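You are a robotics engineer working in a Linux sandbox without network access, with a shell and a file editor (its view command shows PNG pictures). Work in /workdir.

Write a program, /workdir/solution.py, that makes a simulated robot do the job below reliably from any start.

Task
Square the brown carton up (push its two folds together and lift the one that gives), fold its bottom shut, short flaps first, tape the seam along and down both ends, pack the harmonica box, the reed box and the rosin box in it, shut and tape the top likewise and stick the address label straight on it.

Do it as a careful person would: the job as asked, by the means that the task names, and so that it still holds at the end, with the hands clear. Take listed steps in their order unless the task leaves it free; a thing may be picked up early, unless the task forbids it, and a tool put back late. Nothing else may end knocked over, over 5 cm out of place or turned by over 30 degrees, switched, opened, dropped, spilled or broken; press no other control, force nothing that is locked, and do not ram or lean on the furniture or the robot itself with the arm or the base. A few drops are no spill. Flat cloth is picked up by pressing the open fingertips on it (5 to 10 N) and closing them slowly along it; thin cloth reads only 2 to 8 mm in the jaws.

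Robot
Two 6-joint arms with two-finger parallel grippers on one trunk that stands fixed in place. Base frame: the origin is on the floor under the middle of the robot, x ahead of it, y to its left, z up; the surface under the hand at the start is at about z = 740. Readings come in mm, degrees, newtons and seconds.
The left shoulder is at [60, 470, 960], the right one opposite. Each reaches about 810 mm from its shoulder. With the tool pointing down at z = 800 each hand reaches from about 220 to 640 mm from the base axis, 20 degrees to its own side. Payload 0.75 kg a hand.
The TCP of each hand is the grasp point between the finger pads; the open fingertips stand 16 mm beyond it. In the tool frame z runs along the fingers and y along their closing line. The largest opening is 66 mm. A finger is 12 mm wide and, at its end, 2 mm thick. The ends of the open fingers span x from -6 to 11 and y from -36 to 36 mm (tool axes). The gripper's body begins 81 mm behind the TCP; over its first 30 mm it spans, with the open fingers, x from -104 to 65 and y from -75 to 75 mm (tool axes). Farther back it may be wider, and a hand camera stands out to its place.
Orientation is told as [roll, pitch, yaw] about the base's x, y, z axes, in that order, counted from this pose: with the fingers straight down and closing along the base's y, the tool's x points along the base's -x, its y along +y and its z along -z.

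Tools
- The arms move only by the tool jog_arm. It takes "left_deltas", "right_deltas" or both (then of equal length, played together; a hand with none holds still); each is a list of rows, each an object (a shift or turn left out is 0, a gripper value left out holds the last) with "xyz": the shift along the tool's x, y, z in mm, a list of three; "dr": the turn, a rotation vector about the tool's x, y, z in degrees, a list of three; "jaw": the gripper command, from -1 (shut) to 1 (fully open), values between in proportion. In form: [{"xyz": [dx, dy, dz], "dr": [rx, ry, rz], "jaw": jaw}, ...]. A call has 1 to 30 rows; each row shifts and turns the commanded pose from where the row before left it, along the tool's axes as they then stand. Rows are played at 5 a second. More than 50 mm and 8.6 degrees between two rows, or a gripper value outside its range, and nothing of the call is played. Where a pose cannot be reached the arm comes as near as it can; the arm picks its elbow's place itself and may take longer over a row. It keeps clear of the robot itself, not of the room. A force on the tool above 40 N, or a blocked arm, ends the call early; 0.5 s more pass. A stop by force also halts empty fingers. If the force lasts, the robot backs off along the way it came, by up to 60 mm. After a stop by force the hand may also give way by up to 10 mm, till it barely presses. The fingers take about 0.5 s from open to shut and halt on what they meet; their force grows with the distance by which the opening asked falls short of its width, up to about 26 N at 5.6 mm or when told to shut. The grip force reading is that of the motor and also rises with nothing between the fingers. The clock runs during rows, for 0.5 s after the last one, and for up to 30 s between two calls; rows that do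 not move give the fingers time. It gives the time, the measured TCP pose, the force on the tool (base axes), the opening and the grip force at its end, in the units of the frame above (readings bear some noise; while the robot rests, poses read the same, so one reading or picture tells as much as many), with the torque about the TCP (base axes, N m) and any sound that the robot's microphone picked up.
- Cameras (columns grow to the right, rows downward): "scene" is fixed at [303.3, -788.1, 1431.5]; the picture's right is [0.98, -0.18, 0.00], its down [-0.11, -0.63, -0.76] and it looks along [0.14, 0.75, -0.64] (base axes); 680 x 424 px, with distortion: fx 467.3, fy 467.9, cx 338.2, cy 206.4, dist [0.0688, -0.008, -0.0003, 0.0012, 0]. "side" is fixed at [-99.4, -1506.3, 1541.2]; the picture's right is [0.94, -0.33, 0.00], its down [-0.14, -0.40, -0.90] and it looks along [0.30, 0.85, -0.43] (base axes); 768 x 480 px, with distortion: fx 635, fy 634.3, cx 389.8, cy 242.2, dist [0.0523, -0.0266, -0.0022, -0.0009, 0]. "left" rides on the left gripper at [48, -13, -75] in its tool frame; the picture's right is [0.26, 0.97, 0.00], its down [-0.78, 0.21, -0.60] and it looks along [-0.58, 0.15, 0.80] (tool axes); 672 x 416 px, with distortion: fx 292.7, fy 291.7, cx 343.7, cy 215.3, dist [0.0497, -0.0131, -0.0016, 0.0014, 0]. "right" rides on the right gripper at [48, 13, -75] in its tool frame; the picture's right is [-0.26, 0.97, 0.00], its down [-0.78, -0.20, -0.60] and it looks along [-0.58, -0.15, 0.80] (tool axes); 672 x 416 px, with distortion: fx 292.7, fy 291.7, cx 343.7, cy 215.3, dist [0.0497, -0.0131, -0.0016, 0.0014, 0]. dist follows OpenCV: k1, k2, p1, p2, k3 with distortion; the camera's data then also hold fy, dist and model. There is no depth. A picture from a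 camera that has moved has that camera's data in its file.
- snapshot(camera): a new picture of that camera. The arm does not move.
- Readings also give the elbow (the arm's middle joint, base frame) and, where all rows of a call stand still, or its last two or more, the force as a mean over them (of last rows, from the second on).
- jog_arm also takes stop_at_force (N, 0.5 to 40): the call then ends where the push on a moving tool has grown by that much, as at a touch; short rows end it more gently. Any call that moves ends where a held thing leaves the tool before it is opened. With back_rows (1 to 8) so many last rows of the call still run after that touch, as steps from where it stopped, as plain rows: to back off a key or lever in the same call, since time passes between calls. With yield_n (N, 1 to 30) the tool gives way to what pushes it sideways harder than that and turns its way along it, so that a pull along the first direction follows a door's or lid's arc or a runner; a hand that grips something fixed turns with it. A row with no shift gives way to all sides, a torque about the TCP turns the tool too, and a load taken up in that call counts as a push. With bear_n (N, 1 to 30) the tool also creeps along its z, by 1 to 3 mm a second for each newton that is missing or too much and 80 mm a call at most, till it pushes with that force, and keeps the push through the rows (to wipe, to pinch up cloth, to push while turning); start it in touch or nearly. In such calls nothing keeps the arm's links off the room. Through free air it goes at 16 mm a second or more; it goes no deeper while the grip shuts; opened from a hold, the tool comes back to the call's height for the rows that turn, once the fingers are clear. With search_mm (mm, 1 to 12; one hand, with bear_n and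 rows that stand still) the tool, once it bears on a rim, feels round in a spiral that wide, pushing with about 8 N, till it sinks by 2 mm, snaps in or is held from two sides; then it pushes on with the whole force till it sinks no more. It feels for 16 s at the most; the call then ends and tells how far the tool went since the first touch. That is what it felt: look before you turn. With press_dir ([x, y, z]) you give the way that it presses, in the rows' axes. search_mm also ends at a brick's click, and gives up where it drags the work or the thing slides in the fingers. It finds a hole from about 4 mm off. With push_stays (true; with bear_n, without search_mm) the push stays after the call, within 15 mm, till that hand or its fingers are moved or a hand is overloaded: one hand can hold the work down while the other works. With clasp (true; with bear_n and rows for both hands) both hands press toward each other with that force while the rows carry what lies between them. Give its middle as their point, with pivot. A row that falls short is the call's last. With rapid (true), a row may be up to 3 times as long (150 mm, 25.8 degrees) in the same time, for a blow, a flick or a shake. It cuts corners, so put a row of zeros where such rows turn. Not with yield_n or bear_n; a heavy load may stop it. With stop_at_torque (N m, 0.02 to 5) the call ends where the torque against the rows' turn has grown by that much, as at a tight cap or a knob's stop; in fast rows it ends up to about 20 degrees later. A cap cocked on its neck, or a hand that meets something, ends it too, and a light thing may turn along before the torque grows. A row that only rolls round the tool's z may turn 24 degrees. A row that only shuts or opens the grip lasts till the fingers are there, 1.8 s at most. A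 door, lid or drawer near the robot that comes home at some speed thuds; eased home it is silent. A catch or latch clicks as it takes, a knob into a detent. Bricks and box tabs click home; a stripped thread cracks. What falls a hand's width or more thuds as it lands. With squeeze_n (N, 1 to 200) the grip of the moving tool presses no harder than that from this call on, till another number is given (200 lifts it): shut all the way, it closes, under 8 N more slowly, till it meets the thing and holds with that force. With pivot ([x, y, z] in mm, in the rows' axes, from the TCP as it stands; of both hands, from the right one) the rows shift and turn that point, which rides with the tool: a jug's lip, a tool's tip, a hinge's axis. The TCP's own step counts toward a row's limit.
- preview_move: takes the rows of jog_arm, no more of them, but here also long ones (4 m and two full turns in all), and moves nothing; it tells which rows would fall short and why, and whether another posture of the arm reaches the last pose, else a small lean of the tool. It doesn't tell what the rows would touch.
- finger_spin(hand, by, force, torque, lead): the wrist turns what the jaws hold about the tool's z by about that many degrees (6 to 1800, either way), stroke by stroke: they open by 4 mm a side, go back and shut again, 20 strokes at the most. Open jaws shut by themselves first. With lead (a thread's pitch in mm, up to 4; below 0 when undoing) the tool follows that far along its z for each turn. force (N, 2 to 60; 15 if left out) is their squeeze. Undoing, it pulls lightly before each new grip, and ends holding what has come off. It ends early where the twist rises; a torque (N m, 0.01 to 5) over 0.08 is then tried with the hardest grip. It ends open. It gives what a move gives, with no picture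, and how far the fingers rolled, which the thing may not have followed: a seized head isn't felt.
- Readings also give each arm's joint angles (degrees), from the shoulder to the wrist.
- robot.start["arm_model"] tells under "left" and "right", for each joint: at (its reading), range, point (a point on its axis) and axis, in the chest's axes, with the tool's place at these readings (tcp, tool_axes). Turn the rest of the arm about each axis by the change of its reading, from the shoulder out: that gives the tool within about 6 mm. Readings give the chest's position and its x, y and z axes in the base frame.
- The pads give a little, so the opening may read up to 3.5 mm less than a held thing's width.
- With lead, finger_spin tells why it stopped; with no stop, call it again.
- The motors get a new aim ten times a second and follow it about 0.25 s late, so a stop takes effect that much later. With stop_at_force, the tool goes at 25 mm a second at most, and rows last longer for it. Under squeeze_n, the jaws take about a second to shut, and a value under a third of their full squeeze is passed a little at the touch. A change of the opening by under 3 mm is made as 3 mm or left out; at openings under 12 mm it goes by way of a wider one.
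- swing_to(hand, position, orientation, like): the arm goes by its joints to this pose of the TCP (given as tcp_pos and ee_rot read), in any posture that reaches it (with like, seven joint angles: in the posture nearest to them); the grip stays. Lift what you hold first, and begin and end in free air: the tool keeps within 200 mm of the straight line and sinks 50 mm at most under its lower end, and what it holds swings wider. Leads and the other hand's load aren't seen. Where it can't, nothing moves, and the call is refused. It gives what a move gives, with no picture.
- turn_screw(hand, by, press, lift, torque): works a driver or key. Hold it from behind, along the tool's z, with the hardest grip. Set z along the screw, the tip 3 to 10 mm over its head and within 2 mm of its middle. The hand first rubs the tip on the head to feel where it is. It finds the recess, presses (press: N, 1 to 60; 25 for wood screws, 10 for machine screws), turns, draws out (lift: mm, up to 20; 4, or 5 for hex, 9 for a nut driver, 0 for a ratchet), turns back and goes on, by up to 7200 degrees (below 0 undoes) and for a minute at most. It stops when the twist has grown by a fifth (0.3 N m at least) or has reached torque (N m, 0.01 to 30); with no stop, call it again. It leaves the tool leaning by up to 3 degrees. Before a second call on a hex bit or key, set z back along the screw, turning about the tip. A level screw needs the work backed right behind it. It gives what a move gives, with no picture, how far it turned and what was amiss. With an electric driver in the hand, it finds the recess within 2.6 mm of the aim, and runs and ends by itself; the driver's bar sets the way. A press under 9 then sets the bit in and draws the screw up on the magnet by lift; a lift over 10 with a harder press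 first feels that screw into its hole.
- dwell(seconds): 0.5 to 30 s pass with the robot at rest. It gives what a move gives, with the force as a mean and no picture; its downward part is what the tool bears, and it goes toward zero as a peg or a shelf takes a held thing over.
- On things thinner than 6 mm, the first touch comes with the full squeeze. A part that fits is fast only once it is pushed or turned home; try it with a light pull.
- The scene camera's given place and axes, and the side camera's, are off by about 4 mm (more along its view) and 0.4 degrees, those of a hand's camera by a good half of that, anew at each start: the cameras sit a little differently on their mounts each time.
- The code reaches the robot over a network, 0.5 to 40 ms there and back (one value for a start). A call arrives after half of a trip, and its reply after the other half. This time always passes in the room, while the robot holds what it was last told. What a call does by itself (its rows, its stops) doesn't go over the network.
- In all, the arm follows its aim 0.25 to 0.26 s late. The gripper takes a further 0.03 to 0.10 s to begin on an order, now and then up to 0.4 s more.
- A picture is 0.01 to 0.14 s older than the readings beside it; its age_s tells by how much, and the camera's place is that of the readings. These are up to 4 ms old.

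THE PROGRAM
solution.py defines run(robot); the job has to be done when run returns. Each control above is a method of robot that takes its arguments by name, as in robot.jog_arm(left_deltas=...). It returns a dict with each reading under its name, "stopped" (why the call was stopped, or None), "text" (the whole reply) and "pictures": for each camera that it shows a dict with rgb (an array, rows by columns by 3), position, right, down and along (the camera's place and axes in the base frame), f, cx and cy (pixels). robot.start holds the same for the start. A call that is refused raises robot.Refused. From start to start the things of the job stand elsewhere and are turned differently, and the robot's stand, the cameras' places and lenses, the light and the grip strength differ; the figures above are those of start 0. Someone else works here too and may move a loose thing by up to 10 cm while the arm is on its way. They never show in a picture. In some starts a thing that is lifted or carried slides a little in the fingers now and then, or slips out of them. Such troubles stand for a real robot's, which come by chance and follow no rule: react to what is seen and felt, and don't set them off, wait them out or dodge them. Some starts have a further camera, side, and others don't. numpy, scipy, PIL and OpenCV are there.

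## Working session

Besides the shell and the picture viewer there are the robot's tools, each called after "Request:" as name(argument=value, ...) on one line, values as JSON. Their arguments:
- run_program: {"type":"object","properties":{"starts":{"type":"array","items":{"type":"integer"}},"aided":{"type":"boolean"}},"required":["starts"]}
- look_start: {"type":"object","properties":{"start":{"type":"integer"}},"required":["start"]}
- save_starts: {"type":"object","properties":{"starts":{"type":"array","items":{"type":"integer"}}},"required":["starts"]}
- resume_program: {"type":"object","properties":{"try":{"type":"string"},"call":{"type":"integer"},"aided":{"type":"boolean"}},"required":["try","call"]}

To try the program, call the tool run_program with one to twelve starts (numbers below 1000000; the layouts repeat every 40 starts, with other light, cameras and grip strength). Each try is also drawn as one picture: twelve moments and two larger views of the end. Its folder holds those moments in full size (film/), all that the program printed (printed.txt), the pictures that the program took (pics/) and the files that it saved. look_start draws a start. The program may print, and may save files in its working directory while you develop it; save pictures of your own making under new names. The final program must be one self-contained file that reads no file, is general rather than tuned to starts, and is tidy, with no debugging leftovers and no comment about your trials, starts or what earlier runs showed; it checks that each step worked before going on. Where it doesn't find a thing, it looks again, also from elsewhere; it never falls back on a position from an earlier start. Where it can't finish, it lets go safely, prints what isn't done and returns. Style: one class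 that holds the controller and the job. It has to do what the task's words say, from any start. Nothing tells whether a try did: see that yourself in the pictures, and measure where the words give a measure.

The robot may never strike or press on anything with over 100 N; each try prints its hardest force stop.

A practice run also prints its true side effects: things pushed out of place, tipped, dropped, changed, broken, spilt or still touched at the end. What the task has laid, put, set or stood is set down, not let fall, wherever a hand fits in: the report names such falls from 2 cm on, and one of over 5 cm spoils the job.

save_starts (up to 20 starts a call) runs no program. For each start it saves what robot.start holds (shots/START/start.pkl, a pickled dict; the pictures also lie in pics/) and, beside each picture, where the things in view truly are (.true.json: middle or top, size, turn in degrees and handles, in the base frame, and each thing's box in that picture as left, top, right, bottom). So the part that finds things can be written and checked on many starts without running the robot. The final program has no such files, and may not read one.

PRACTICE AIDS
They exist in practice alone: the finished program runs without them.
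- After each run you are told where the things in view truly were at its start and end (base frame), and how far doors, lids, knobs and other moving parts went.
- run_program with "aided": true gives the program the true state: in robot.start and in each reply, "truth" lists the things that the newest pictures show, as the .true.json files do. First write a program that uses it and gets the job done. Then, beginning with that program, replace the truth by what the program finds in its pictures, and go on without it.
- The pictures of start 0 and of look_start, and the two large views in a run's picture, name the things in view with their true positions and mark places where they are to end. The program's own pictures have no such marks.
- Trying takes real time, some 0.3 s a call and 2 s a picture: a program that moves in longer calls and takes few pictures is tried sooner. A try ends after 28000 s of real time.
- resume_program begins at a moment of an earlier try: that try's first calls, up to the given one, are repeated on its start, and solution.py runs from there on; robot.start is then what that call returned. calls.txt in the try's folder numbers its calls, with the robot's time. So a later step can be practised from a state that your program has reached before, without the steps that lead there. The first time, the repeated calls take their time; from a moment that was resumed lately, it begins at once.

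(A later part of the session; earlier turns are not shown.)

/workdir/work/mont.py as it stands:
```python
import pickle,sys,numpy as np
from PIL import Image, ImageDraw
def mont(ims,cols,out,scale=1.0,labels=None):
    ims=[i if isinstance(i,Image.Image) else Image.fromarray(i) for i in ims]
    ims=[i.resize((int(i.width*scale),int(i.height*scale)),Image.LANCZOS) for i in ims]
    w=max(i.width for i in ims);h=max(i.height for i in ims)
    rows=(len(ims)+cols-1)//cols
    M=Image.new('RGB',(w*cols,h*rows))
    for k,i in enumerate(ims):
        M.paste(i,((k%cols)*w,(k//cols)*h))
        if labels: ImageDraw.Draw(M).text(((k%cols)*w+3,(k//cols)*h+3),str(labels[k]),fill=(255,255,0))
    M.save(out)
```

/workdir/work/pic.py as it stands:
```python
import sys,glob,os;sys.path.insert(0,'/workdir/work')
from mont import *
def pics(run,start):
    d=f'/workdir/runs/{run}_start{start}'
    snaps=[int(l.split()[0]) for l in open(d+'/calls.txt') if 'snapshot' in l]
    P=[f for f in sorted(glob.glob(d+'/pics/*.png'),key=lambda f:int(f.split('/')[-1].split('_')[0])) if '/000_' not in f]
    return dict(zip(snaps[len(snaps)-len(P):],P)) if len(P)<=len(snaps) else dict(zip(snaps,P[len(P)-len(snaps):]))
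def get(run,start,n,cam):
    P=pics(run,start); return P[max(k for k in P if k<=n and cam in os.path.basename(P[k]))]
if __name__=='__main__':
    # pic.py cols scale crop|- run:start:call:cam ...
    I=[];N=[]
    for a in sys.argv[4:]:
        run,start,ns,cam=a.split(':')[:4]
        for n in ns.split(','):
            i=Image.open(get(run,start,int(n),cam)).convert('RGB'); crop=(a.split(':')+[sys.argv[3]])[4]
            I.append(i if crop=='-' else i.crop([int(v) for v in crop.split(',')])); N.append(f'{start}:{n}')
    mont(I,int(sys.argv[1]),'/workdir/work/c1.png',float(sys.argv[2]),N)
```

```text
truly, parts that move: brown carton left bottom flap turns from 90 (shut) to 0 (open) degrees: 0 at the start, 0 to 150.7 on the way, 89.7 at the end; brown carton front bottom flap turns from 90 (shut) to 0 (open) degrees: 0 at the start, -1.9 to 90.3 on the way, 90 at the end; brown carton left wall turns from 90 (shut) to 0 (open) degrees: 2 at the start, 2 to 135 on the way, 88.6 at the end; brown carton left top flap turns from 90 (shut) to 0 (open) degrees: 0 at the start, 0 to 151.1 on the way, 90.9 at the end; brown carton back bottom flap turns from 90 (shut) to 0 (open) degrees: 0 at the start, -2.9 to 90.3 on the way, 90 at the end; brown carton front top flap turns from 90 (shut) to 0 (open) degrees: 0 at the start, -1.4 to 90.3 on the way, 90.2 at the end; brown carton back wall turns from 90 (shut) to 0 (open) degrees: 178 at the start, 45 to 178 on the way, 91.4 at the end; brown carton right bottom flap turns from 90 (shut) to 0 (open) degrees: -0 at the start, -0 to 148.6 on the way, 89.7 at the end

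start 3: the program ran to its end; ended at 1587 s after 842 calls; force stops 0; side effects: none; picture: runs/074_start3/film.png
truly, at the start (base frame, mm): brown carton middle [394.0, -198.0, 742.0], turned -75.0 degrees; harmonica box middle [283.0, 15.0, 755.0], turned -73.0 degrees; brown carton inside top [351.0, -210.0, 828.0], turned -75.0 degrees; reed box middle [389.0, 30.0, 753.0], turned 4.0 degrees; rosin box middle [261.0, 135.0, 754.0], turned 133.0 degrees; address label middle [521.0, 46.0, 815.0], turned -89.0 degrees; brown carton back wall middle [437.0, -362.0, 752.0], turned to 178.0 degrees (shut 90.0, open 0.0); label feeder middle [547.0, 46.0, 777.0], turned -89.0 degrees; brown carton back top flap middle [528.0, -338.0, 752.0], turned to 0.0 degrees (shut 90.0, open 0.0); brown carton back bottom flap middle [347.0, -386.0, 752.0], turned to 0.0 degrees (shut 90.0, open 0.0); brown carton right wall middle [446.0, -396.0, 745.0], turned to 2.0 degrees (shut 90.0, open 0.0); brown carton left wall middle [385.0, -164.0, 749.0], turned to 2.0 degrees (shut 90.0, open 0.0); brown carton right top flap middle [533.0, -373.0, 745.0], turned to -0.0 degrees (shut 90.0, open 0.0); brown carton right bottom flap middle [359.0, -419.0, 745.0], turned to -0.0 degrees (shut 90.0, open 0.0); brown carton front top flap middle [484.0, -174.0, 742.0], turned to 0.0 degrees (shut 90.0, open 0.0); brown carton front bottom flap middle [303.0, -222.0, 742.0], turned to 0.0 degrees (shut 90.0, open 0.0)
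truly, at the end (base frame, mm): brown carton middle [443.0, -80.0, 792.0], turned -44.0 degrees; address label middle [409.0, -114.0, 845.0], turned -133.0 degrees; blue tape gun middle [471.0, -624.0, 769.0], turned 10.0 degrees; brown carton right top flap middle [441.0, -198.0, 838.0], turned to 91.0 degrees (shut 90.0, open 0.0); brown carton back top flap middle [355.0, -176.0, 843.0], turned to 90.2 degrees (shut 90.0, open 0.0); brown carton back wall middle [325.0, -207.0, 792.0], turned to 90.7 degrees (shut 90.0, open 0.0); brown carton right wall middle [472.0, -228.0, 792.0], turned to 89.3 degrees (shut 90.0, open 0.0); brown carton front top flap middle [414.0, -111.0, 843.0], turned to 90.3 degrees (shut 90.0, open 0.0)
truly, parts that move: brown carton back wall turns from 90 (shut) to 0 (open) degrees: 178 at the start, 45 to 178 on the way, 90.7 at the end; brown carton back top flap turns from 90 (shut) to 0 (open) degrees: 0 at the start, -0.5 to 90.4 on the way, 90.2 at the end; brown carton back bottom flap turns from 90 (shut) to 0 (open) degrees: 0 at the start, -3 to 90.3 on the way, 90 at the end; brown carton right wall turns from 90 (shut) to 0 (open) degrees: 2 at the start, 2 to 135 on the way, 89.3 at the end; brown carton left wall turns from 90 (shut) to 0 (open) degrees: 2 at the start, 2 to 135 on the way, 89.3 at the end; brown carton right top flap turns from 90 (shut) to 0 (open) degrees: -0 at the start, -0.1 to 148.6 on the way, 91 at the end; brown carton right bottom flap turns from 90 (shut) to 0 (open) degrees: -0 at the start, -0 to 149.8 on the way, 89.7 at the end; brown carton front top flap turns from 90 (shut) to 0 (open) degrees: 0 at the start, -0.8 to 90.4 on the way, 90.3 at the end
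Couldn't stand the carton up: the carton isn't found.

start 6: the program ran to its end; ended at 1688 s after 899 calls; force stops 0; side effects: none; picture: runs/074_start6/film.png
truly, at the start (base frame, mm): brown carton middle [393.0, -133.0, 742.0], turned -95.0 degrees; harmonica box middle [253.0, 93.0, 755.0], turned -53.0 degrees; brown carton inside top [349.0, -130.0, 828.0], turned -95.0 degrees; reed box middle [359.0, 289.0, 753.0], turned 78.0 degrees; rosin box middle [255.0, 250.0, 754.0], turned -50.0 degrees; address label middle [470.0, 120.0, 815.0], turned -90.0 degrees; brown carton left bottom flap middle [306.0, -91.0, 749.0], turned to 0.0 degrees (shut 90.0, open 0.0); brown carton front bottom flap middle [299.0, -126.0, 742.0], turned to 0.0 degrees (shut 90.0, open 0.0); label feeder middle [496.0, 120.0, 777.0], turned -90.0 degrees; brown carton left wall middle [396.0, -98.0, 749.0], turned to 2.0 degrees (shut 90.0, open 0.0); brown carton back bottom flap middle [286.0, -295.0, 752.0], turned to 0.0 degrees (shut 90.0, open 0.0); brown carton left top flap middle [486.0, -106.0, 749.0], turned to 0.0 degrees (shut 90.0, open 0.0); brown carton back wall middle [379.0, -303.0, 752.0], turned to 178.0 degrees (shut 90.0, open 0.0); brown carton right bottom flap middle [287.0, -330.0, 745.0], turned to -0.0 degrees (shut 90.0, open 0.0); brown carton front top flap middle [487.0, -141.0, 742.0], turned to 0.0 degrees (shut 90.0, open 0.0); brown carton right wall middle [376.0, -338.0, 745.0], turned to 2.0 degrees (shut 90.0, open 0.0)
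truly, at the end (base frame, mm): brown carton middle [449.0, -74.0, 792.0], turned -42.0 degrees; address label middle [419.0, -104.0, 845.0], turned -129.0 degrees; blue tape gun middle [365.0, -535.0, 769.0], turned 10.0 degrees; brown carton back top flap middle [363.0, -172.0, 843.0], turned to 90.2 degrees (shut 90.0, open 0.0); brown carton right top flap middle [449.0, -192.0, 839.0], turned to 90.0 degrees (shut 90.0, open 0.0); brown carton back wall middle [333.0, -204.0, 792.0], turned to 90.7 degrees (shut 90.0, open 0.0); brown carton right wall middle [481.0, -221.0, 792.0], turned to 89.3 degrees (shut 90.0, open 0.0)
truly, parts that move: brown carton left bottom flap turns from 90 (shut) to 0 (open) degrees: 0 at the start, 0 to 147 on the way, 89.7 at the end; brown carton front bottom flap turns from 90 (shut) to 0 (open) degrees: 0 at the start, -1.1 to 90.3 on the way, 90 at the end; brown carton left wall turns from 90 (shut) to 0 (open) degrees: 2 at the start, 2 to 135 on the way, 89.3 at the end; brown carton back bottom flap turns from 90 (shut) to 0 (open) degrees: 0 at the start, -2.9 to 90.3 on the way, 90 at the end; brown carton left top flap turns from 90 (shut) to 0 (open) degrees: 0 at the start, 0 to 149.9 on the way, 90 at the end; brown carton back wall turns from 90 (shut) to 0 (open) degrees: 178 at the start, 45 to 178 on the way, 90.7 at the end; brown carton right bottom flap turns from 90 (shut) to 0 (open) degrees: -0 at the start, -0 to 149.7 on the way, 89.7 at the end; brown carton front top flap turns from 90 (shut) to 0 (open) degrees: 0 at the start, -0.8 to 90.3 on the way, 90.3 at the end

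start 7: the program ran to its end; ended at 1503 s after 794 calls; force stops 0; side effects: none; picture: runs/074_start7/film.png
truly, at the start (base frame, mm): brown carton middle [390.0, -241.0, 742.0], turned -96.0 degrees; harmonica box middle [378.0, -39.0, 755.0], turned 162.0 degrees; brown carton inside top [345.0, -237.0, 828.0], turned -96.0 degrees; reed box middle [315.0, 169.0, 753.0], turned 151.0 degrees; rosin box middle [450.0, 76.0, 754.0], turned -164.0 degrees; address label middle [586.0, 23.0, 815.0], turned -111.0 degrees; brown carton left wall middle [394.0, -206.0, 749.0], turned to 2.0 degrees (shut 90.0, open 0.0); brown carton left bottom flap middle [304.0, -197.0, 749.0], turned to 0.0 degrees (shut 90.0, open 0.0); brown carton front bottom flap middle [296.0, -231.0, 742.0], turned to 0.0 degrees (shut 90.0, open 0.0); brown carton left top flap middle [483.0, -216.0, 749.0], turned to 0.0 degrees (shut 90.0, open 0.0); brown carton front top flap middle [483.0, -251.0, 742.0], turned to 0.0 degrees (shut 90.0, open 0.0); brown carton back wall middle [372.0, -410.0, 752.0], turned to 178.0 degrees (shut 90.0, open 0.0); brown carton back bottom flap middle [278.0, -400.0, 752.0], turned to 0.0 degrees (shut 90.0, open 0.0); brown carton back top flap middle [465.0, -420.0, 752.0], turned to 0.0 degrees (shut 90.0, open 0.0); brown carton right wall middle [368.0, -445.0, 745.0], turned to 2.0 degrees (shut 90.0, open 0.0); brown carton right bottom flap middle [278.0, -436.0, 745.0], turned to -0.0 degrees (shut 90.0, open 0.0)
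truly, at the end (base frame, mm): brown carton middle [442.0, -78.0, 792.0], turned -42.0 degrees; address label middle [406.0, -112.0, 845.0], turned -130.0 degrees; brown carton back top flap middle [354.0, -174.0, 843.0], turned to 90.2 degrees (shut 90.0, open 0.0); brown carton right top flap middle [442.0, -195.0, 837.0], turned to 92.5 degrees (shut 90.0, open 0.0); brown carton back wall middle [325.0, -206.0, 792.0], turned to 89.7 degrees (shut 90.0, open 0.0); brown carton right wall middle [474.0, -224.0, 792.0], turned to 90.3 degrees (shut 90.0, open 0.0); blue tape gun middle [558.0, -646.0, 769.0], turned 23.0 degrees; brown carton front top flap middle [413.0, -110.0, 843.0], turned to 90.3 degrees (shut 90.0, open 0.0)
truly, parts that move: brown carton left wall turns from 90 (shut) to 0 (open) degrees: 2 at the start, 2 to 135 on the way, 90.3 at the end; brown carton left bottom flap turns from 90 (shut) to 0 (open) degrees: 0 at the start, 0 to 146.6 on the way, 89.7 at the end; brown carton front bottom flap turns from 90 (shut) to 0 (open) degrees: 0 at the start, 0 to 90.3 on the way, 90 at the end; brown carton left top flap turns from 90 (shut) to 0 (open) degrees: 0 at the start, 0 to 135.6 on the way, 90 at the end; brown carton front top flap turns from 90 (shut) to 0 (open) degrees: 0 at the start, -1.6 to 90.3 on the way, 90.3 at the end; brown carton back wall turns from 90 (shut) to 0 (open) degrees: 178 at the start, 45 to 178 on the way, 89.7 at the end; brown carton back bottom flap turns from 90 (shut) to 0 (open) degrees: 0 at the start, -2.6 to 90.3 on the way, 90 at the end; brown carton back top flap turns from 90 (shut) to 0 (open) degrees: 0 at the start, 0 to 90.3 on the way, 90.2 at the end

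start 9: the program ran to its end; ended at 1491 s after 794 calls; force stops 0; side effects: none; picture: runs/074_start9/film.png
truly, at the start (base frame, mm): brown carton middle [343.0, -143.0, 742.0], turned -84.0 degrees; harmonica box middle [342.0, 228.0, 755.0], turned 113.0 degrees; brown carton inside top [298.0, -147.0, 828.0], turned -84.0 degrees; reed box middle [429.0, 55.0, 753.0], turned 45.0 degrees; rosin box middle [440.0, 257.0, 754.0], turned -95.0 degrees; address label middle [576.0, 141.0, 815.0], turned -122.0 degrees; brown carton left wall middle [339.0, -108.0, 749.0], turned to 2.0 degrees (shut 90.0, open 0.0); brown carton back wall middle [360.0, -312.0, 752.0], turned to 178.0 degrees (shut 90.0, open 0.0); brown carton front top flap middle [436.0, -134.0, 742.0], turned to 0.0 degrees (shut 90.0, open 0.0); brown carton left top flap middle [429.0, -99.0, 749.0], turned to 0.0 degrees (shut 90.0, open 0.0); brown carton back top flap middle [453.0, -303.0, 752.0], turned to 0.0 degrees (shut 90.0, open 0.0); brown carton front bottom flap middle [249.0, -152.0, 742.0], turned to 0.0 degrees (shut 90.0, open 0.0); brown carton left bottom flap middle [250.0, -117.0, 749.0], turned to 0.0 degrees (shut 90.0, open 0.0); brown carton back bottom flap middle [266.0, -321.0, 752.0], turned to 0.0 degrees (shut 90.0, open 0.0); brown carton right wall middle [363.0, -347.0, 745.0], turned to 2.0 degrees (shut 90.0, open 0.0); brown carton right top flap middle [453.0, -338.0, 745.0], turned to -0.0 degrees (shut 90.0, open 0.0)
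truly, at the end (base frame, mm): brown carton middle [445.0, -80.0, 792.0], turned -45.0 degrees; address label middle [407.0, -112.0, 845.0], turned -134.0 degrees; blue tape gun middle [456.0, -539.0, 769.0], turned 20.0 degrees; brown carton right top flap middle [441.0, -200.0, 839.0], turned to 90.3 degrees (shut 90.0, open 0.0); brown carton back top flap middle [358.0, -177.0, 843.0], turned to 90.2 degrees (shut 90.0, open 0.0); brown carton back wall middle [327.0, -207.0, 792.0], turned to 92.1 degrees (shut 90.0, open 0.0); brown carton right wall middle [473.0, -229.0, 792.0], turned to 87.9 degrees (shut 90.0, open 0.0); brown carton front top flap middle [415.0, -110.0, 843.0], turned to 90.3 degrees (shut 90.0, open 0.0)
truly, parts that move: brown carton left wall turns from 90 (shut) to 0 (open) degrees: 2 at the start, 2 to 135 on the way, 87.9 at the end; brown carton back wall turns from 90 (shut) to 0 (open) degrees: 178 at the start, 45 to 178 on the way, 92.1 at the end; brown carton front top flap turns from 90 (shut) to 0 (open) degrees: 0 at the start, -1.2 to 90.3 on the way, 90.3 at the end; brown carton left top flap turns from 90 (shut) to 0 (open) degrees: 0 at the start, 0 to 151 on the way, 91.9 at the end; brown carton back top flap turns from 90 (shut) to 0 (open) degrees: 0 at the start, 0 to 90.3 on the way, 90.2 at the end; brown carton front bottom flap turns from 90 (shut) to 0 (open) degrees: 0 at the start, -1.8 to 90.3 on the way, 90 at the end; brown carton left bottom flap turns from 90 (shut) to 0 (open) degrees: 0 at the start, 0 to 148.4 on the way, 89.7 at the end; brown carton back bottom flap turns from 90 (shut) to 0 (open) degrees: 0 at the start, -2.7 to 90.3 on the way, 90 at the end

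start 10: the program ran to its end; ended at 1140 s after 580 calls; force stops 0; side effects: none; picture: runs/074_start10/film.png
truly, at the start (base frame, mm): brown carton middle [428.0, -179.0, 742.0], turned -91.0 degrees; harmonica box middle [245.0, -42.0, 755.0], turned 81.0 degrees; brown carton inside top [384.0, -178.0, 828.0], turned -91.0 degrees; reed box middle [528.0, 204.0, 753.0], turned -65.0 degrees; rosin box middle [372.0, 95.0, 754.0], turned 122.0 degrees; address label middle [461.0, 35.0, 815.0], turned -90.0 degrees; label feeder middle [487.0, 35.0, 777.0], turned -90.0 degrees; brown carton left bottom flap middle [339.0, -141.0, 749.0], turned to 0.0 degrees (shut 90.0, open 0.0); brown carton front bottom flap middle [335.0, -177.0, 742.0], turned to 0.0 degrees (shut 90.0, open 0.0); brown carton left wall middle [429.0, -144.0, 749.0], turned to 2.0 degrees (shut 90.0, open 0.0); brown carton back bottom flap middle [330.0, -346.0, 752.0], turned to 0.0 degrees (shut 90.0, open 0.0); brown carton left top flap middle [519.0, -146.0, 749.0], turned to 0.0 degrees (shut 90.0, open 0.0); brown carton back wall middle [424.0, -349.0, 752.0], turned to 178.0 degrees (shut 90.0, open 0.0); brown carton front top flap middle [522.0, -181.0, 742.0], turned to 0.0 degrees (shut 90.0, open 0.0); brown carton right bottom flap middle [333.0, -382.0, 745.0], turned to -0.0 degrees (shut 90.0, open 0.0); brown carton right wall middle [423.0, -384.0, 745.0], turned to 2.0 degrees (shut 90.0, open 0.0)
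truly, at the end (base frame, mm): brown carton middle [321.0, -138.0, 862.0], turned -48.0 degrees; harmonica box middle [294.0, 298.0, 755.0], turned 0.0 degrees; reed box middle [528.0, 204.0, 753.0], turned -65.0 degrees; rosin box middle [404.0, 313.0, 754.0], turned -179.0 degrees; address label middle [461.0, 35.0, 815.0], turned -90.0 degrees; brown carton right bottom flap middle [432.0, -205.0, 981.0], turned to 0.0 degrees (shut 90.0, open 0.0); brown carton front bottom flap middle [290.0, -166.0, 947.0], turned to 0.1 degrees (shut 90.0, open 0.0); blue tape gun middle [426.0, -572.0, 769.0], turned 10.0 degrees; brown carton right wall middle [461.0, -178.0, 900.0], turned to 88.8 degrees (shut 90.0, open 0.0); brown carton back bottom flap middle [413.0, -60.0, 1025.0], turned to -8.8 degrees (shut 90.0, open 0.0); brown carton right top flap middle [490.0, -152.0, 819.0], turned to -0.0 degrees (shut 90.0, open 0.0)
truly, parts that move: brown carton left bottom flap turns from 90 (shut) to 0 (open) degrees: 0 at the start, -0.4 to 2 on the way, -0.4 at the end; brown carton front bottom flap turns from 90 (shut) to 0 (open) degrees: 0 at the start, 0 to 0.2 on the way, 0.1 at the end; brown carton left wall turns from 90 (shut) to 0 (open) degrees: 2 at the start, 2 to 135 on the way, 88.8 at the end; brown carton back bottom flap turns from 90 (shut) to 0 (open) degrees: 0 at the start, -25.6 to 0 on the way, -8.8 at the end; brown carton left top flap turns from 90 (shut) to 0 (open) degrees: 0 at the start, -2 to 1.2 on the way, -1.4 at the end; brown carton back wall turns from 90 (shut) to 0 (open) degrees: 178 at the start, 45 to 178 on the way, 91.2 at the end; brown carton front top flap turns from 90 (shut) to 0 (open) degrees: 0 at the start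, 0 to 8.8 on the way, 1.9 at the end; brown carton right bottom flap turns from 90 (shut) to 0 (open) degrees: -0 at the start, -0 to -0 on the way, 0 at the end
Couldn't stand the carton up: the carton isn't found.
Couldn't recover: the carton isn't found.
Couldn't recover: the carton isn't found.
Couldn't recover: the carton isn't found.
Couldn't recover: the carton isn't found.
Couldn't recover: the carton isn't found.
Couldn't recover: the carton isn't found.
Couldn't recover: the carton isn't found.
Couldn't recover: the carton isn't found.
Couldn't recover: the carton isn't found.
Couldn't recover: the carton isn't found.
Couldn't recover: the carton isn't found.
Couldn't recover: the carton isn't found.
Giving up, as it didn't manage to recover. Not done: fold the short bottom flaps, tape the bottom, turn the carton over, pack the reed box, pack the harmonica box, pack the rosin box, fold the short top flaps, tape the top, lay the label on, press the label down.

start 15: the program ran to its end; ended at 1544 s after 846 calls; force stops 0; side effects: none; picture: runs/074_start15/film.png
truly, at the start (base frame, mm): brown carton middle [440.0, -215.0, 742.0], turned -90.0 degrees; harmonica box middle [330.0, 67.0, 755.0], turned -67.0 degrees; brown carton inside top [395.0, -215.0, 828.0], turned -90.0 degrees; reed box middle [442.0, -11.0, 753.0], turned 35.0 degrees; rosin box middle [411.0, 188.0, 754.0], turned -53.0 degrees; address label middle [570.0, 20.0, 815.0], turned -90.0 degrees; brown carton left bottom flap middle [350.0, -180.0, 749.0], turned to 0.0 degrees (shut 90.0, open 0.0); label feeder middle [596.0, 20.0, 777.0], turned -90.0 degrees; brown carton front bottom flap middle [346.0, -215.0, 742.0], turned to 0.0 degrees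 (shut 90.0, open 0.0); brown carton left wall middle [440.0, -180.0, 749.0], turned to 2.0 degrees (shut 90.0, open 0.0); brown carton back bottom flap middle [346.0, -385.0, 752.0], turned to 0.0 degrees (shut 90.0, open 0.0); brown carton left top flap middle [530.0, -180.0, 749.0], turned to 0.0 degrees (shut 90.0, open 0.0); brown carton back wall middle [440.0, -385.0, 752.0], turned to 178.0 degrees (shut 90.0, open 0.0); brown carton front top flap middle [534.0, -215.0, 742.0], turned to 0.0 degrees (shut 90.0, open 0.0); brown carton right bottom flap middle [350.0, -420.0, 745.0], turned to -0.0 degrees (shut 90.0, open 0.0); brown carton right wall middle [440.0, -420.0, 745.0], turned to 2.0 degrees (shut 90.0, open 0.0)
truly, at the end (base frame, mm): brown carton middle [421.0, -70.0, 792.0], turned -42.0 degrees; address label middle [390.0, -97.0, 845.0], turned -129.0 degrees; blue tape gun middle [470.0, -633.0, 769.0], turned 10.0 degrees; brown carton right top flap middle [422.0, -187.0, 838.0], turned to 90.9 degrees (shut 90.0, open 0.0); brown carton back top flap middle [334.0, -167.0, 843.0], turned to 90.2 degrees (shut 90.0, open 0.0); brown carton right wall middle [454.0, -216.0, 792.0], turned to 90.2 degrees (shut 90.0, open 0.0); brown carton back wall middle [305.0, -199.0, 792.0], turned to 89.8 degrees (shut 90.0, open 0.0); brown carton front top flap middle [392.0, -102.0, 843.0], turned to 90.3 degrees (shut 90.0, open 0.0)
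truly, parts that move: brown carton left bottom flap turns from 90 (shut) to 0 (open) degrees: 0 at the start, 0 to 149.9 on the way, 89.7 at the end; brown carton front bottom flap turns from 90 (shut) to 0 (open) degrees: 0 at the start, -0.4 to 90.3 on the way, 90 at the end; brown carton left wall turns from 90 (shut) to 0 (open) degrees: 2 at the start, 2 to 135 on the way, 90.2 at the end; brown carton back bottom flap turns from 90 (shut) to 0 (open) degrees: 0 at the start, -2.5 to 90.3 on the way, 90 at the end; brown carton left top flap turns from 90 (shut) to 0 (open) degrees: 0 at the start, 0 to 135.8 on the way, 90 at the end; brown carton back wall turns from 90 (shut) to 0 (open) degrees: 178 at the start, 45 to 178 on the way, 89.8 at the end; brown carton front top flap turns from 90 (shut) to 0 (open) degrees: 0 at the start, -0.8 to 90.3 on the way, 90.3 at the end; brown carton right bottom flap turns from 90 (shut) to 0 (open) degrees: -0 at the start, -0 to 150.5 on the way, 89.7 at the end

start 17: the program ran to its end; ended at 1815 s after 938 calls; force stops 0; side effects: none; picture: runs/074_start17/film.png
truly, at the start (base frame, mm): brown carton middle [442.0, -244.0, 742.0], turned -92.0 degrees; harmonica box middle [339.0, 100.0, 755.0], turned -163.0 degrees; brown carton inside top [397.0, -242.0, 828.0], turned -92.0 degrees; reed box middle [351.0, -52.0, 753.0], turned 53.0 degrees; rosin box middle [450.0, 119.0, 754.0], turned -91.0 degrees; address label middle [553.0, 40.0, 815.0], turned -84.0 degrees; brown carton back wall middle [435.0, -414.0, 752.0], turned to 178.0 degrees (shut 90.0, open 0.0); brown carton back bottom flap middle [341.0, -410.0, 752.0], turned to 0.0 degrees (shut 90.0, open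 0.0); brown carton right wall middle [433.0, -449.0, 745.0], turned to 2.0 degrees (shut 90.0, open 0.0); brown carton right bottom flap middle [343.0, -445.0, 745.0], turned to -0.0 degrees (shut 90.0, open 0.0); brown carton back top flap middle [528.0, -418.0, 752.0], turned to 0.0 degrees (shut 90.0, open 0.0); label feeder middle [579.0, 43.0, 777.0], turned -84.0 degrees; brown carton right top flap middle [523.0, -453.0, 745.0], turned to -0.0 degrees (shut 90.0, open 0.0); brown carton front bottom flap middle [348.0, -240.0, 742.0], turned to 0.0 degrees (shut 90.0, open 0.0); brown carton left wall middle [443.0, -209.0, 749.0], turned to 2.0 degrees (shut 90.0, open 0.0); brown carton left bottom flap middle [353.0, -205.0, 749.0], turned to 0.0 degrees (shut 90.0, open 0.0)
truly, at the end (base frame, mm): brown carton middle [444.0, -75.0, 792.0], turned -43.0 degrees; address label middle [553.0, 40.0, 815.0], turned -84.0 degrees; blue tape gun middle [394.0, -610.0, 767.0], turned 21.0 degrees; brown carton right top flap middle [443.0, -194.0, 839.0], turned to 90.1 degrees (shut 90.0, open 0.0); brown carton back top flap middle [358.0, -173.0, 843.0], turned to 90.2 degrees (shut 90.0, open 0.0); brown carton back wall middle [329.0, -204.0, 792.0], turned to 91.7 degrees (shut 90.0, open 0.0); brown carton right wall middle [475.0, -223.0, 792.0], turned to 88.3 degrees (shut 90.0, open 0.0); brown carton front top flap middle [414.0, -106.0, 843.0], turned to 90.3 degrees (shut 90.0, open 0.0)
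truly, parts that move: brown carton back wall turns from 90 (shut) to 0 (open) degrees: 178 at the start, 45 to 178 on the way, 91.7 at the end; brown carton back bottom flap turns from 90 (shut) to 0 (open) degrees: 0 at the start, -2.6 to 90.3 on the way, 90 at the end; brown carton right wall turns from 90 (shut) to 0 (open) degrees: 2 at the start, 2 to 135 on the way, 88.3 at the end; brown carton right bottom flap turns from 90 (shut) to 0 (open) degrees: -0 at the start, -0 to 146.1 on the way, 89.7 at the end; brown carton back top flap turns from 90 (shut) to 0 (open) degrees: 0 at the start, 0 to 90.3 on the way, 90.2 at the end; brown carton right top flap turns from 90 (shut) to 0 (open) degrees: -0 at the start, -0 to 147.6 on the way, 90.1 at the end; brown carton front bottom flap turns from 90 (shut) to 0 (open) degrees: 0 at the start, -0.9 to 90.3 on the way, 90 at the end; brown carton left wall turns from 90 (shut) to 0 (open) degrees: 2 at the start, 2 to 135 on the way, 88.3 at the end
Couldn't tape the top: a move was stopped: stopped in row 24 (right hand): the held thing left the tool; the commanded pose is now the measured one.
Couldn't recover: the gun isn't found.
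Couldn't recover: the gun isn't found.
Couldn't recover: the gun isn't found.
Couldn't recover: the gun isn't found.
Couldn't recover: the gun isn't found.
Couldn't recover: the gun isn't found.
Couldn't recover: the gun isn't found.
Couldn't recover: the gun isn't found.
Couldn't recover: the gun isn't found.
Couldn't recover: the gun isn't found.
Couldn't recover: the gun isn't found.
Couldn't recover: the gun isn't found.
Giving up, as it didn't manage to recover. Not done: tape the top, lay the label on, press the label down.

start 18: the program ran to its end; ended at 1582 s after 850 calls; force stops 0; side effects: none; picture: runs/074_start18/film.png
truly, at the start (base frame, mm): brown carton middle [390.0, -215.0, 742.0], turned -90.0 degrees; harmonica box middle [270.0, 38.0, 755.0], turned -37.0 degrees; brown carton inside top [345.0, -215.0, 828.0], turned -90.0 degrees; reed box middle [340.0, 158.0, 753.0], turned 1.0 degrees; rosin box middle [435.0, 127.0, 754.0], turned -170.0 degrees; address label middle [520.0, 20.0, 815.0], turned -90.0 degrees; label feeder middle [546.0, 20.0, 777.0], turned -90.0 degrees; brown carton left wall middle [390.0, -180.0, 749.0], turned to 2.0 degrees (shut 90.0, open 0.0); brown carton left bottom flap middle [300.0, -180.0, 749.0], turned to 0.0 degrees (shut 90.0, open 0.0); brown carton front bottom flap middle [296.0, -215.0, 742.0], turned to 0.0 degrees (shut 90.0, open 0.0); brown carton back wall middle [390.0, -385.0, 752.0], turned to 178.0 degrees (shut 90.0, open 0.0); brown carton left top flap middle [480.0, -180.0, 749.0], turned to 0.0 degrees (shut 90.0, open 0.0); brown carton front top flap middle [484.0, -215.0, 742.0], turned to 0.0 degrees (shut 90.0, open 0.0); brown carton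 back bottom flap middle [296.0, -385.0, 752.0], turned to 0.0 degrees (shut 90.0, open 0.0); brown carton back top flap middle [484.0, -385.0, 752.0], turned to 0.0 degrees (shut 90.0, open 0.0); brown carton right wall middle [390.0, -420.0, 745.0], turned to 2.0 degrees (shut 90.0, open 0.0)
truly, at the end (base frame, mm): brown carton middle [445.0, -118.0, 792.0], turned -43.0 degrees; address label middle [408.0, -151.0, 845.0], turned -131.0 degrees; brown carton back top flap middle [356.0, -213.0, 843.0], turned to 90.2 degrees (shut 90.0, open 0.0); brown carton right top flap middle [444.0, -234.0, 838.0], turned to 91.6 degrees (shut 90.0, open 0.0); blue tape gun middle [423.0, -638.0, 769.0], turned 11.0 degrees; brown carton back wall middle [326.0, -245.0, 792.0], turned to 89.7 degrees (shut 90.0, open 0.0); brown carton right wall middle [475.0, -264.0, 792.0], turned to 90.3 degrees (shut 90.0, open 0.0); brown carton front top flap middle [416.0, -150.0, 843.0], turned to 90.3 degrees (shut 90.0, open 0.0); brown carton left top flap middle [328.0, -128.0, 839.0], turned to 90.0 degrees (shut 90.0, open 0.0); brown carton back bottom flap middle [356.0, -213.0, 742.0], turned to 90.0 degrees (shut 90.0, open 0.0)
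truly, parts that move: brown carton left wall turns from 90 (shut) to 0 (open) degrees: 2 at the start, 2 to 135 on the way, 90.3 at the end; brown carton left bottom flap turns from 90 (shut) to 0 (open) degrees: 0 at the start, 0 to 147 on the way, 89.7 at the end; brown carton front bottom flap turns from 90 (shut) to 0 (open) degrees: 0 at the start, -0.7 to 90.3 on the way, 90 at the end; brown carton back wall turns from 90 (shut) to 0 (open) degrees: 178 at the start, 45 to 178 on the way, 89.7 at the end; brown carton left top flap turns from 90 (shut) to 0 (open) degrees: 0 at the start, 0 to 135.7 on the way, 90 at the end; brown carton front top flap turns from 90 (shut) to 0 (open) degrees: 0 at the start, -1.1 to 90.3 on the way, 90.3 at the end; brown carton back bottom flap turns from 90 (shut) to 0 (open) degrees: 0 at the start, -3 to 90.3 on the way, 90 at the end; brown carton back top flap turns from 90 (shut) to 0 (open) degrees: 0 at the start, -0.1 to 90.3 on the way, 90.2 at the end
Couldn't pack the harmonica box: the harmonica box has moved.

start 22: the program ran to its end; ended at 1611 s after 858 calls; force stops 0; side effects: none; picture: runs/074_start22/film.png
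truly, at the start (base frame, mm): brown carton middle [413.0, -141.0, 742.0], turned -85.0 degrees; harmonica box middle [267.0, 99.0, 755.0], turned 84.0 degrees; brown carton inside top [369.0, -145.0, 828.0], turned -85.0 degrees; reed box middle [358.0, 50.0, 753.0], turned -15.0 degrees; rosin box middle [324.0, 234.0, 754.0], turned 97.0 degrees; address label middle [466.0, 77.0, 815.0], turned -89.0 degrees; label feeder middle [492.0, 77.0, 777.0], turned -89.0 degrees; brown carton left bottom flap middle [321.0, -114.0, 749.0], turned to 0.0 degrees (shut 90.0, open 0.0); brown carton front bottom flap middle [320.0, -149.0, 742.0], turned to 0.0 degrees (shut 90.0, open 0.0); brown carton left wall middle [410.0, -106.0, 749.0], turned to 2.0 degrees (shut 90.0, open 0.0); brown carton back bottom flap middle [334.0, -319.0, 752.0], turned to 0.0 degrees (shut 90.0, open 0.0); brown carton back wall middle [428.0, -311.0, 752.0], turned to 178.0 degrees (shut 90.0, open 0.0); brown carton left top flap middle [500.0, -99.0, 749.0], turned to 0.0 degrees (shut 90.0, open 0.0); brown carton front top flap middle [507.0, -134.0, 742.0], turned to 0.0 degrees (shut 90.0, open 0.0); brown carton right bottom flap middle [341.0, -353.0, 745.0], turned to -0.0 degrees (shut 90.0, open 0.0); brown carton right wall middle [431.0, -346.0, 745.0], turned to 2.0 degrees (shut 90.0, open 0.0)
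truly, at the end (base frame, mm): brown carton middle [446.0, -73.0, 792.0], turned -42.0 degrees; address label middle [408.0, -107.0, 845.0], turned -130.0 degrees; blue tape gun middle [440.0, -573.0, 769.0], turned 0.0 degrees; brown carton right top flap middle [446.0, -190.0, 838.0], turned to 91.4 degrees (shut 90.0, open 0.0); brown carton back top flap middle [358.0, -169.0, 843.0], turned to 90.2 degrees (shut 90.0, open 0.0); brown carton back wall middle [329.0, -201.0, 792.0], turned to 89.8 degrees (shut 90.0, open 0.0); brown carton right wall middle [478.0, -219.0, 792.0], turned to 90.2 degrees (shut 90.0, open 0.0)
truly, parts that move: brown carton left bottom flap turns from 90 (shut) to 0 (open) degrees: 0 at the start, 0 to 146.5 on the way, 89.7 at the end; brown carton front bottom flap turns from 90 (shut) to 0 (open) degrees: 0 at the start, 0 to 90.3 on the way, 90 at the end; brown carton left wall turns from 90 (shut) to 0 (open) degrees: 2 at the start, 2 to 135 on the way, 90.2 at the end; brown carton back bottom flap turns from 90 (shut) to 0 (open) degrees: 0 at the start, -2.8 to 90.3 on the way, 90 at the end; brown carton back wall turns from 90 (shut) to 0 (open) degrees: 178 at the start, 45 to 178 on the way, 89.8 at the end; brown carton left top flap turns from 90 (shut) to 0 (open) degrees: 0 at the start, 0 to 135.8 on the way, 90 at the end; brown carton front top flap turns from 90 (shut) to 0 (open) degrees: 0 at the start, -1.4 to 90.3 on the way, 90.3 at the end; brown carton right bottom flap turns from 90 (shut) to 0 (open) degrees: -0 at the start, -0 to 148.9 on the way, 89.7 at the end
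```

```bash
cd /workdir; for s in 12 10 3 16 6 7 9 15 17 18 22; do echo "$s $(grep SURVEY runs/074_start$s/log.txt | cut -c13-32): $(work/sec 074 $s "stand the" 250 | grep "free\|tube_s\|upturn" | sed 's/R p.*|/|/; s/case[0-9]*.//; s/ e\[.*g[0-9.]* / /; s/err.*a0/a0/; s/[bf][bt]f=[-0-9]* //g; s/carton//' | tr '\n' ' ' | cut -c1-210)"; done; python3 work/pic.py 3 0.8 - 074:12:$(work/sec 074 12 "stand the" | grep -o "^free #[0-9]*" | head -1 | cut -d# -f2):scene 074:10:$(work/sec 074 10 "stand the" | grep -o "^free #[0-9]*" | head -1| cut -d# -f2):scene 074:17:900:scene
```

```text
12  edge 304.0 448.0 of:  3  tube_s (387,-355,-96) [94.2] a0.68 tilt 0  free #201 L p[ 419 20 1041] | [341, -162, 876] -47 90 lw=86 rw=86 
10  edge 220.0 448.0 of:  3  tube_s (344,-351,-87) [94.2] a0.81 tilt 0  free #314 L p[ 365 4 1041] | [321, -138, 862] -48 64 lbf=0 ltf=-1 lw=88 rw=88 
3  edge 220.0 394.0 of:  3  tube_s (359,-354,-91) [93.8] a0.73 tilt 0  free #226 L p[ 376 3 1042] | [297, -178, 876] -47 90 lbf=0 lw=86 rw=86 
16  edge 298.0 448.0 of:  3  tube_s (392,-358,-93) [94.2] a0.72 tilt 0  free #203 L p[ 411 14 1044] | [329, -163, 876] -49 90 lw=86 rw=86  8  upturn (394,-106,-49) [ 0. 0. -1.3 0. ] a0.50 tilt 90  
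6  edge 214.0 496.0 of:  3  tube_s (348,-307,-89) [94.2] a0.74 tilt 0  free #273 L p[ 376 4 1043] | [304, -178, 876] -47 90 lbf=0 lw=87 rw=87  4  upturn (367,-119,-47) [ 0. 0. -1.5 0.3] a0.60 tilt 90  
7  edge 250.0 394.0 of:  3  tube_s (380,-353,-96) [94.2] a0.61 tilt 0  free #206 L p[ 377 3 1044] | [296, -178, 876] -47 90 lw=87 rw=87  4  upturn (359,-119,-47) [ 0. 0. -1.4 -0. ] a0.63 tilt 90  
9  edge 250.0 502.0 of:  3  tube_s (367,-326,-83) [94.2] a0.77 tilt 0  free #180 L p[ 368 7 1038] | [298, -177, 876] -48 90 lw=86 rw=86  8  upturn (362,-119,-48) [ 0.1 0. -1.4 -0. ] a0.55 tilt 90  
15  edge 250.0 400.0 of:  3  tube_s (409,-361,-88) [94.3] a0.77 tilt 0  free #215 L p[ 370 2 1040] | [309, -184, 876] -47 90 lw=88 rw=88  4  upturn (372,-125,-47) [ 0.2 0. -1.4 0. ] a0.60 tilt 90  
17  edge 250.0 394.0 of:  3  tube_s (391,-352,-91) [94.2] a0.74 tilt 0  free #206 L p[ 377 2 1043] | [298, -177, 876] -48 90 lw=87 rw=87  4  upturn (362,-119,-48) [ 0. 0. -1.4 -0. ] a0.67 tilt 90  
18  edge 220.0 394.0 of:  3  tube_s (370,-373,-93) [94.2] a0.75 tilt 0  free #221 L p[ 371 9 1038] | [305, -178, 876] -47 90 lbf=0 lw=88 rw=88  4  upturn (368,-119,-47) [ 0. 0. -1.5 0.3] a0.62 tilt 90  
22  edge 220.0 442.0 of:  3  tube_s (350,-326,-85) [94.3] a0.76 tilt 0  free #254 L p[ 369 5 1039] | [302, -179, 876] -47 90 lw=88 rw=88  4  upturn (365,-120,-47) [ 0.3 0. -1.4 -0. ] a0.75 tilt 90  
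```

View /workdir/work/c1.png

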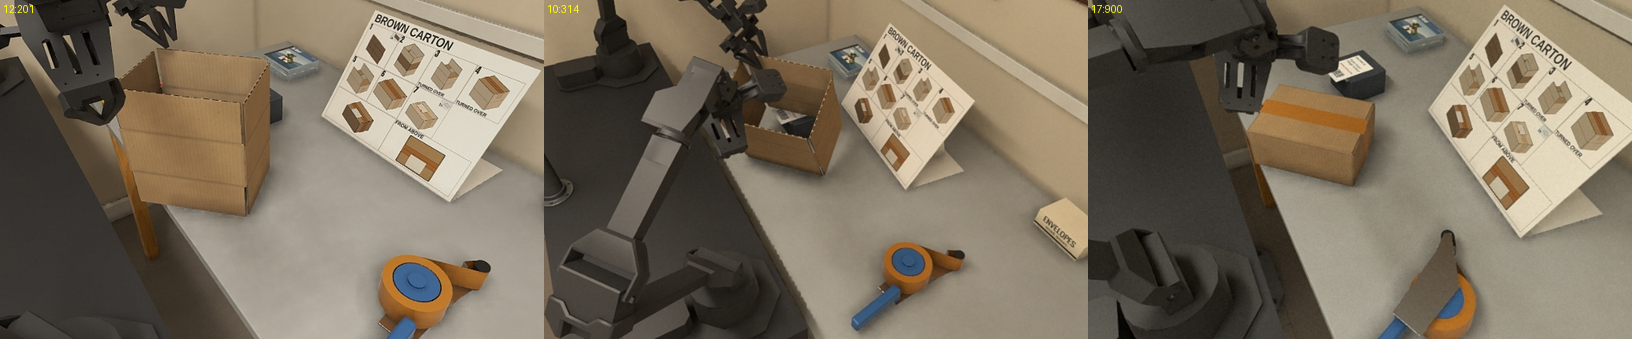

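```bash
cd /workdir; work/sec 074 39 "slide" 200 | grep -v "^dragged" | cut -c1-170 | head -34; awk '/^== /{on=($0~/tape the top/)} on' runs/074_start17/log.txt | tail -5 | cut -c1-200; grep -n "def blocks" -B12 -A22 work/src/10_geom.py; grep -h "LABEL" runs/074*/log.txt runs/068*/log.txt | tr '\n' ' '
```

```text
== s7 #159 t=277 21:00 slide the flat carton clear
 case13/2 carton flat_s (371,-228,-172) [] err [1.2 2.4 0. ] [] a0.79 tilt 0 
 case14/4 carton (402,-313,-165) [] a0.74 no truth
 case15/2 carton (402,-312,-165) [] a0.78 no truth
 case16/4 carton (339,-275,-147) [] a0.69 no truth
 case17/2 carton (339,-274,-146) [] a0.78 no truth
 case18/4 carton (400,-338,-154) [] a0.80 no truth
 case19/2 carton (400,-338,-154) [] a0.79 no truth
 case20/4 carton (394,-273,-139) [] a0.78 no truth
 case21/2 carton (392,-273,-138) [] a0.80 no truth
 case22/4 carton (347,-348,-138) [] a0.72 no truth
 case23/2 carton (347,-346,-138) [] a0.81 no truth
 case24/4 carton (314,-271,-122) [] a0.76 no truth
 case25/2 carton (314,-270,-122) [] a0.80 no truth
 case26/4 carton (407,-289,-122) [] a0.77 no truth
 WHY right (array([-180., -112., 10.]), 13, -90) ['q4 -16..-6 q5 28..48 q6 -62..-38 q3>85 q2<41 shelf -6 first 39', 'q4 163..173 q5 -48..-28 q6 117..141 q3>85 q2<41 shelf
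 WHY right (array([-180., -112., 10.]), 13, 180) ['q4 -16..-6 q5 28..47 q6 -152..-128 q3>85 q2<40 shelf -2 first 40', 'q4 163..173 q5 -47..-28 q6 27..51 q3>85 q2<40 shelf
 WHY right (array([-180., -112., 10.]), 13, 90) ['q4 -16..-6 q5 28..47 q6 116..140 q3>85 q2<41 shelf -4 first 39', 'q4 163..173 q5 -47..-28 q6 -63..-39 q3>85 q2<41 shelf 
 TROUBLE there is no room or reach for the next move
== s9 #291 t=493 21:04 slide the flat carton clear
 WHY right (array([-180., -112., 10.]), 13, -90) ['q4 -16..-6 q5 28..48 q6 -62..-38 q3>85 q2<41 shelf -7 first 38', 'q4 163..173 q5 -48..-28 q6 117..141 q3>85 q2<41 shelf
 WHY right (array([-180., -112., 10.]), 13, 180) ['q4 -16..-6 q5 28..47 q6 -152..-128 q3>85 q2<40 other -3 first 40', 'q4 163..173 q5 -47..-28 q6 27..51 q3>85 q2<40 other
 WHY right (array([-180., -112., 10.]), 13, 90) ['q4 -16..-6 q5 28..47 q6 116..140 q3>85 q2<41 shelf -5 first 38', 'q4 163..173 q5 -47..-28 q6 -63..-39 q3>85 q2<41 shelf 
 TROUBLE there is no room or reach for the next move
== s11 #302 t=513 21:04 slide the flat carton clear
 WHY right (array([-180., -112., 10.]), 13, -90) ['q4 -16..-6 q5 28..48 q6 -62..-38 q3>85 q2<41 shelf -7 first 38', 'q4 163..173 q5 -48..-28 q6 117..141 q3>85 q2<41 shelf
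 WHY right (array([-180., -112., 10.]), 13, 180) ['q4 -16..-6 q5 28..47 q6 -152..-128 q3>85 q2<40 other -2 first 40', 'q4 163..173 q5 -47..-28 q6 27..51 q3>85 q2<40 other
 WHY right (array([-180., -112., 10.]), 13, 90) ['q4 -16..-6 q5 28..47 q6 116..140 q3>85 q2<41 shelf -5 first 38', 'q4 163..173 q5 -47..-28 q6 -63..-39 q3>85 q2<41 shelf 
 TROUBLE there is no room or reach for the next move
== s13 #313 t=533 21:05 slide the flat carton clear
 WHY right (array([-180., -112., 10.]), 13, -90) ['q4 -16..-6 q5 28..48 q6 -62..-38 q3>85 q2<41 shelf -7 first 38', 'q4 163..173 q5 -48..-28 q6 117..141 q3>85 q2<41 shelf
 WHY right (array([-180., -112., 10.]), 13, 180) ['q4 -16..-6 q5 28..47 q6 -152..-128 q3>85 q2<40 other -2 first 40', 'q4 163..173 q5 -47..-28 q6 27..51 q3>85 q2<40 other
 WHY right (array([-180., -112., 10.]), 13, 90) ['q4 -16..-6 q5 28..47 q6 116..140 q3>85 q2<41 shelf -5 first 38', 'q4 163..173 q5 -47..-28 q6 -63..-39 q3>85 q2<41 shelf 
   chosen ('right', ()) score 18
  STOP #685 stopped in row 24 (right hand): the held thing left the tool; the commanded pose is now the measured one
  SOUND #685 heard: thud
   WHY right () ['q4 81..94 q5 34..34 q6 40..55 q3>131 q2<21 table 15 first 59', 'q4 -98..-85 q5 -34..-34 q6 -139..-124 q3>131 q2<21 table 16 first 59']
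   TROUBLE a move was stopped: stopped in row 24 (right hand): the held thing left the tool; the commanded pose is now the measured one
173-    return (np.linalg.norm(a[:, None, :3] - b[:, :3], axis=2) - a[:, 3:] - b[:, 3]).min()
174-
175-
176-def part(ways, first, last=None):
177-    return {hand: poses[first:last] for hand, poses in ways.items()}
178-
179-
180-def block(middle, size, yaw=0):
181-    """An obstacle, which is a list of upright boxes."""
182-    return [(vec(*middle), rz(yaw), vec(*size) / 2)]
183-
184-
185:def blocks(frame, *boxes):
186-    """An obstacle made of boxes (middle, size) that are told in a frame."""
187-    return [(frame[0] + frame[1] @ middle, frame[1], vec(*size) / 2) for middle, size in boxes]
188-
189-
190-def room_between(balls, boxes):
191-    """The least distance between balls (x, y, z, radius) and boxes."""
192-    if not boxes:
193-        return math.inf
194-    middles, axes, halves = (np.array(parts) for parts in zip(*boxes))
195-    out = np.abs((balls[:, :3] - middles[:, None]) @ axes) - halves[:, None]
196-    return (np.linalg.norm(np.maximum(out, 0), axis=2) + np.minimum(out.max(axis=2), 0) - balls[:, 3]).min()
197-
198-
199-def carried(frame, balls):
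200-    """Balls that are told in a frame, in the frame's own terms."""
201-    return np.column_stack([frame[0] + balls[:, :3] @ frame[1].T, balls[:, 3]])
202-
203-
204-def level(x, y, z, yaw):
205-    return vec(x, y, z), rz(yaw)
206-
207-
   LABEL [-4.5 39.9  3. ] 2.6146022103584814    LABEL [  0.8 -42.7   3. ] 2.8066163676446676    LABEL [-1.9 36.3  3. ] 0.7398202898224617    LABEL [-4.1 35.3  3. ] 1.3810005254163689    LABEL [-3.8 36.6  3. ] -0.16163308621008018    LABEL [-0.4 39.2  3. ] 2.9429783213255387    LABEL [-2.3 36.5  3. ] 1.1888069448706695    LABEL [-4.2 34.8  3. ] 0.6675433480027312    LABEL [-1.7 48.3  3. ] 6.893878647319933    LABEL [-4.7 34.9  3. ] 0.6371040809166051    LABEL [-1.4 36.8  3. ] 1.7499652363958842    LABEL [-2.3 36.4  3. ] 2.453113146174619    LABEL [ -4.1 -42.6   3. ] -0.31672821102266835 
```

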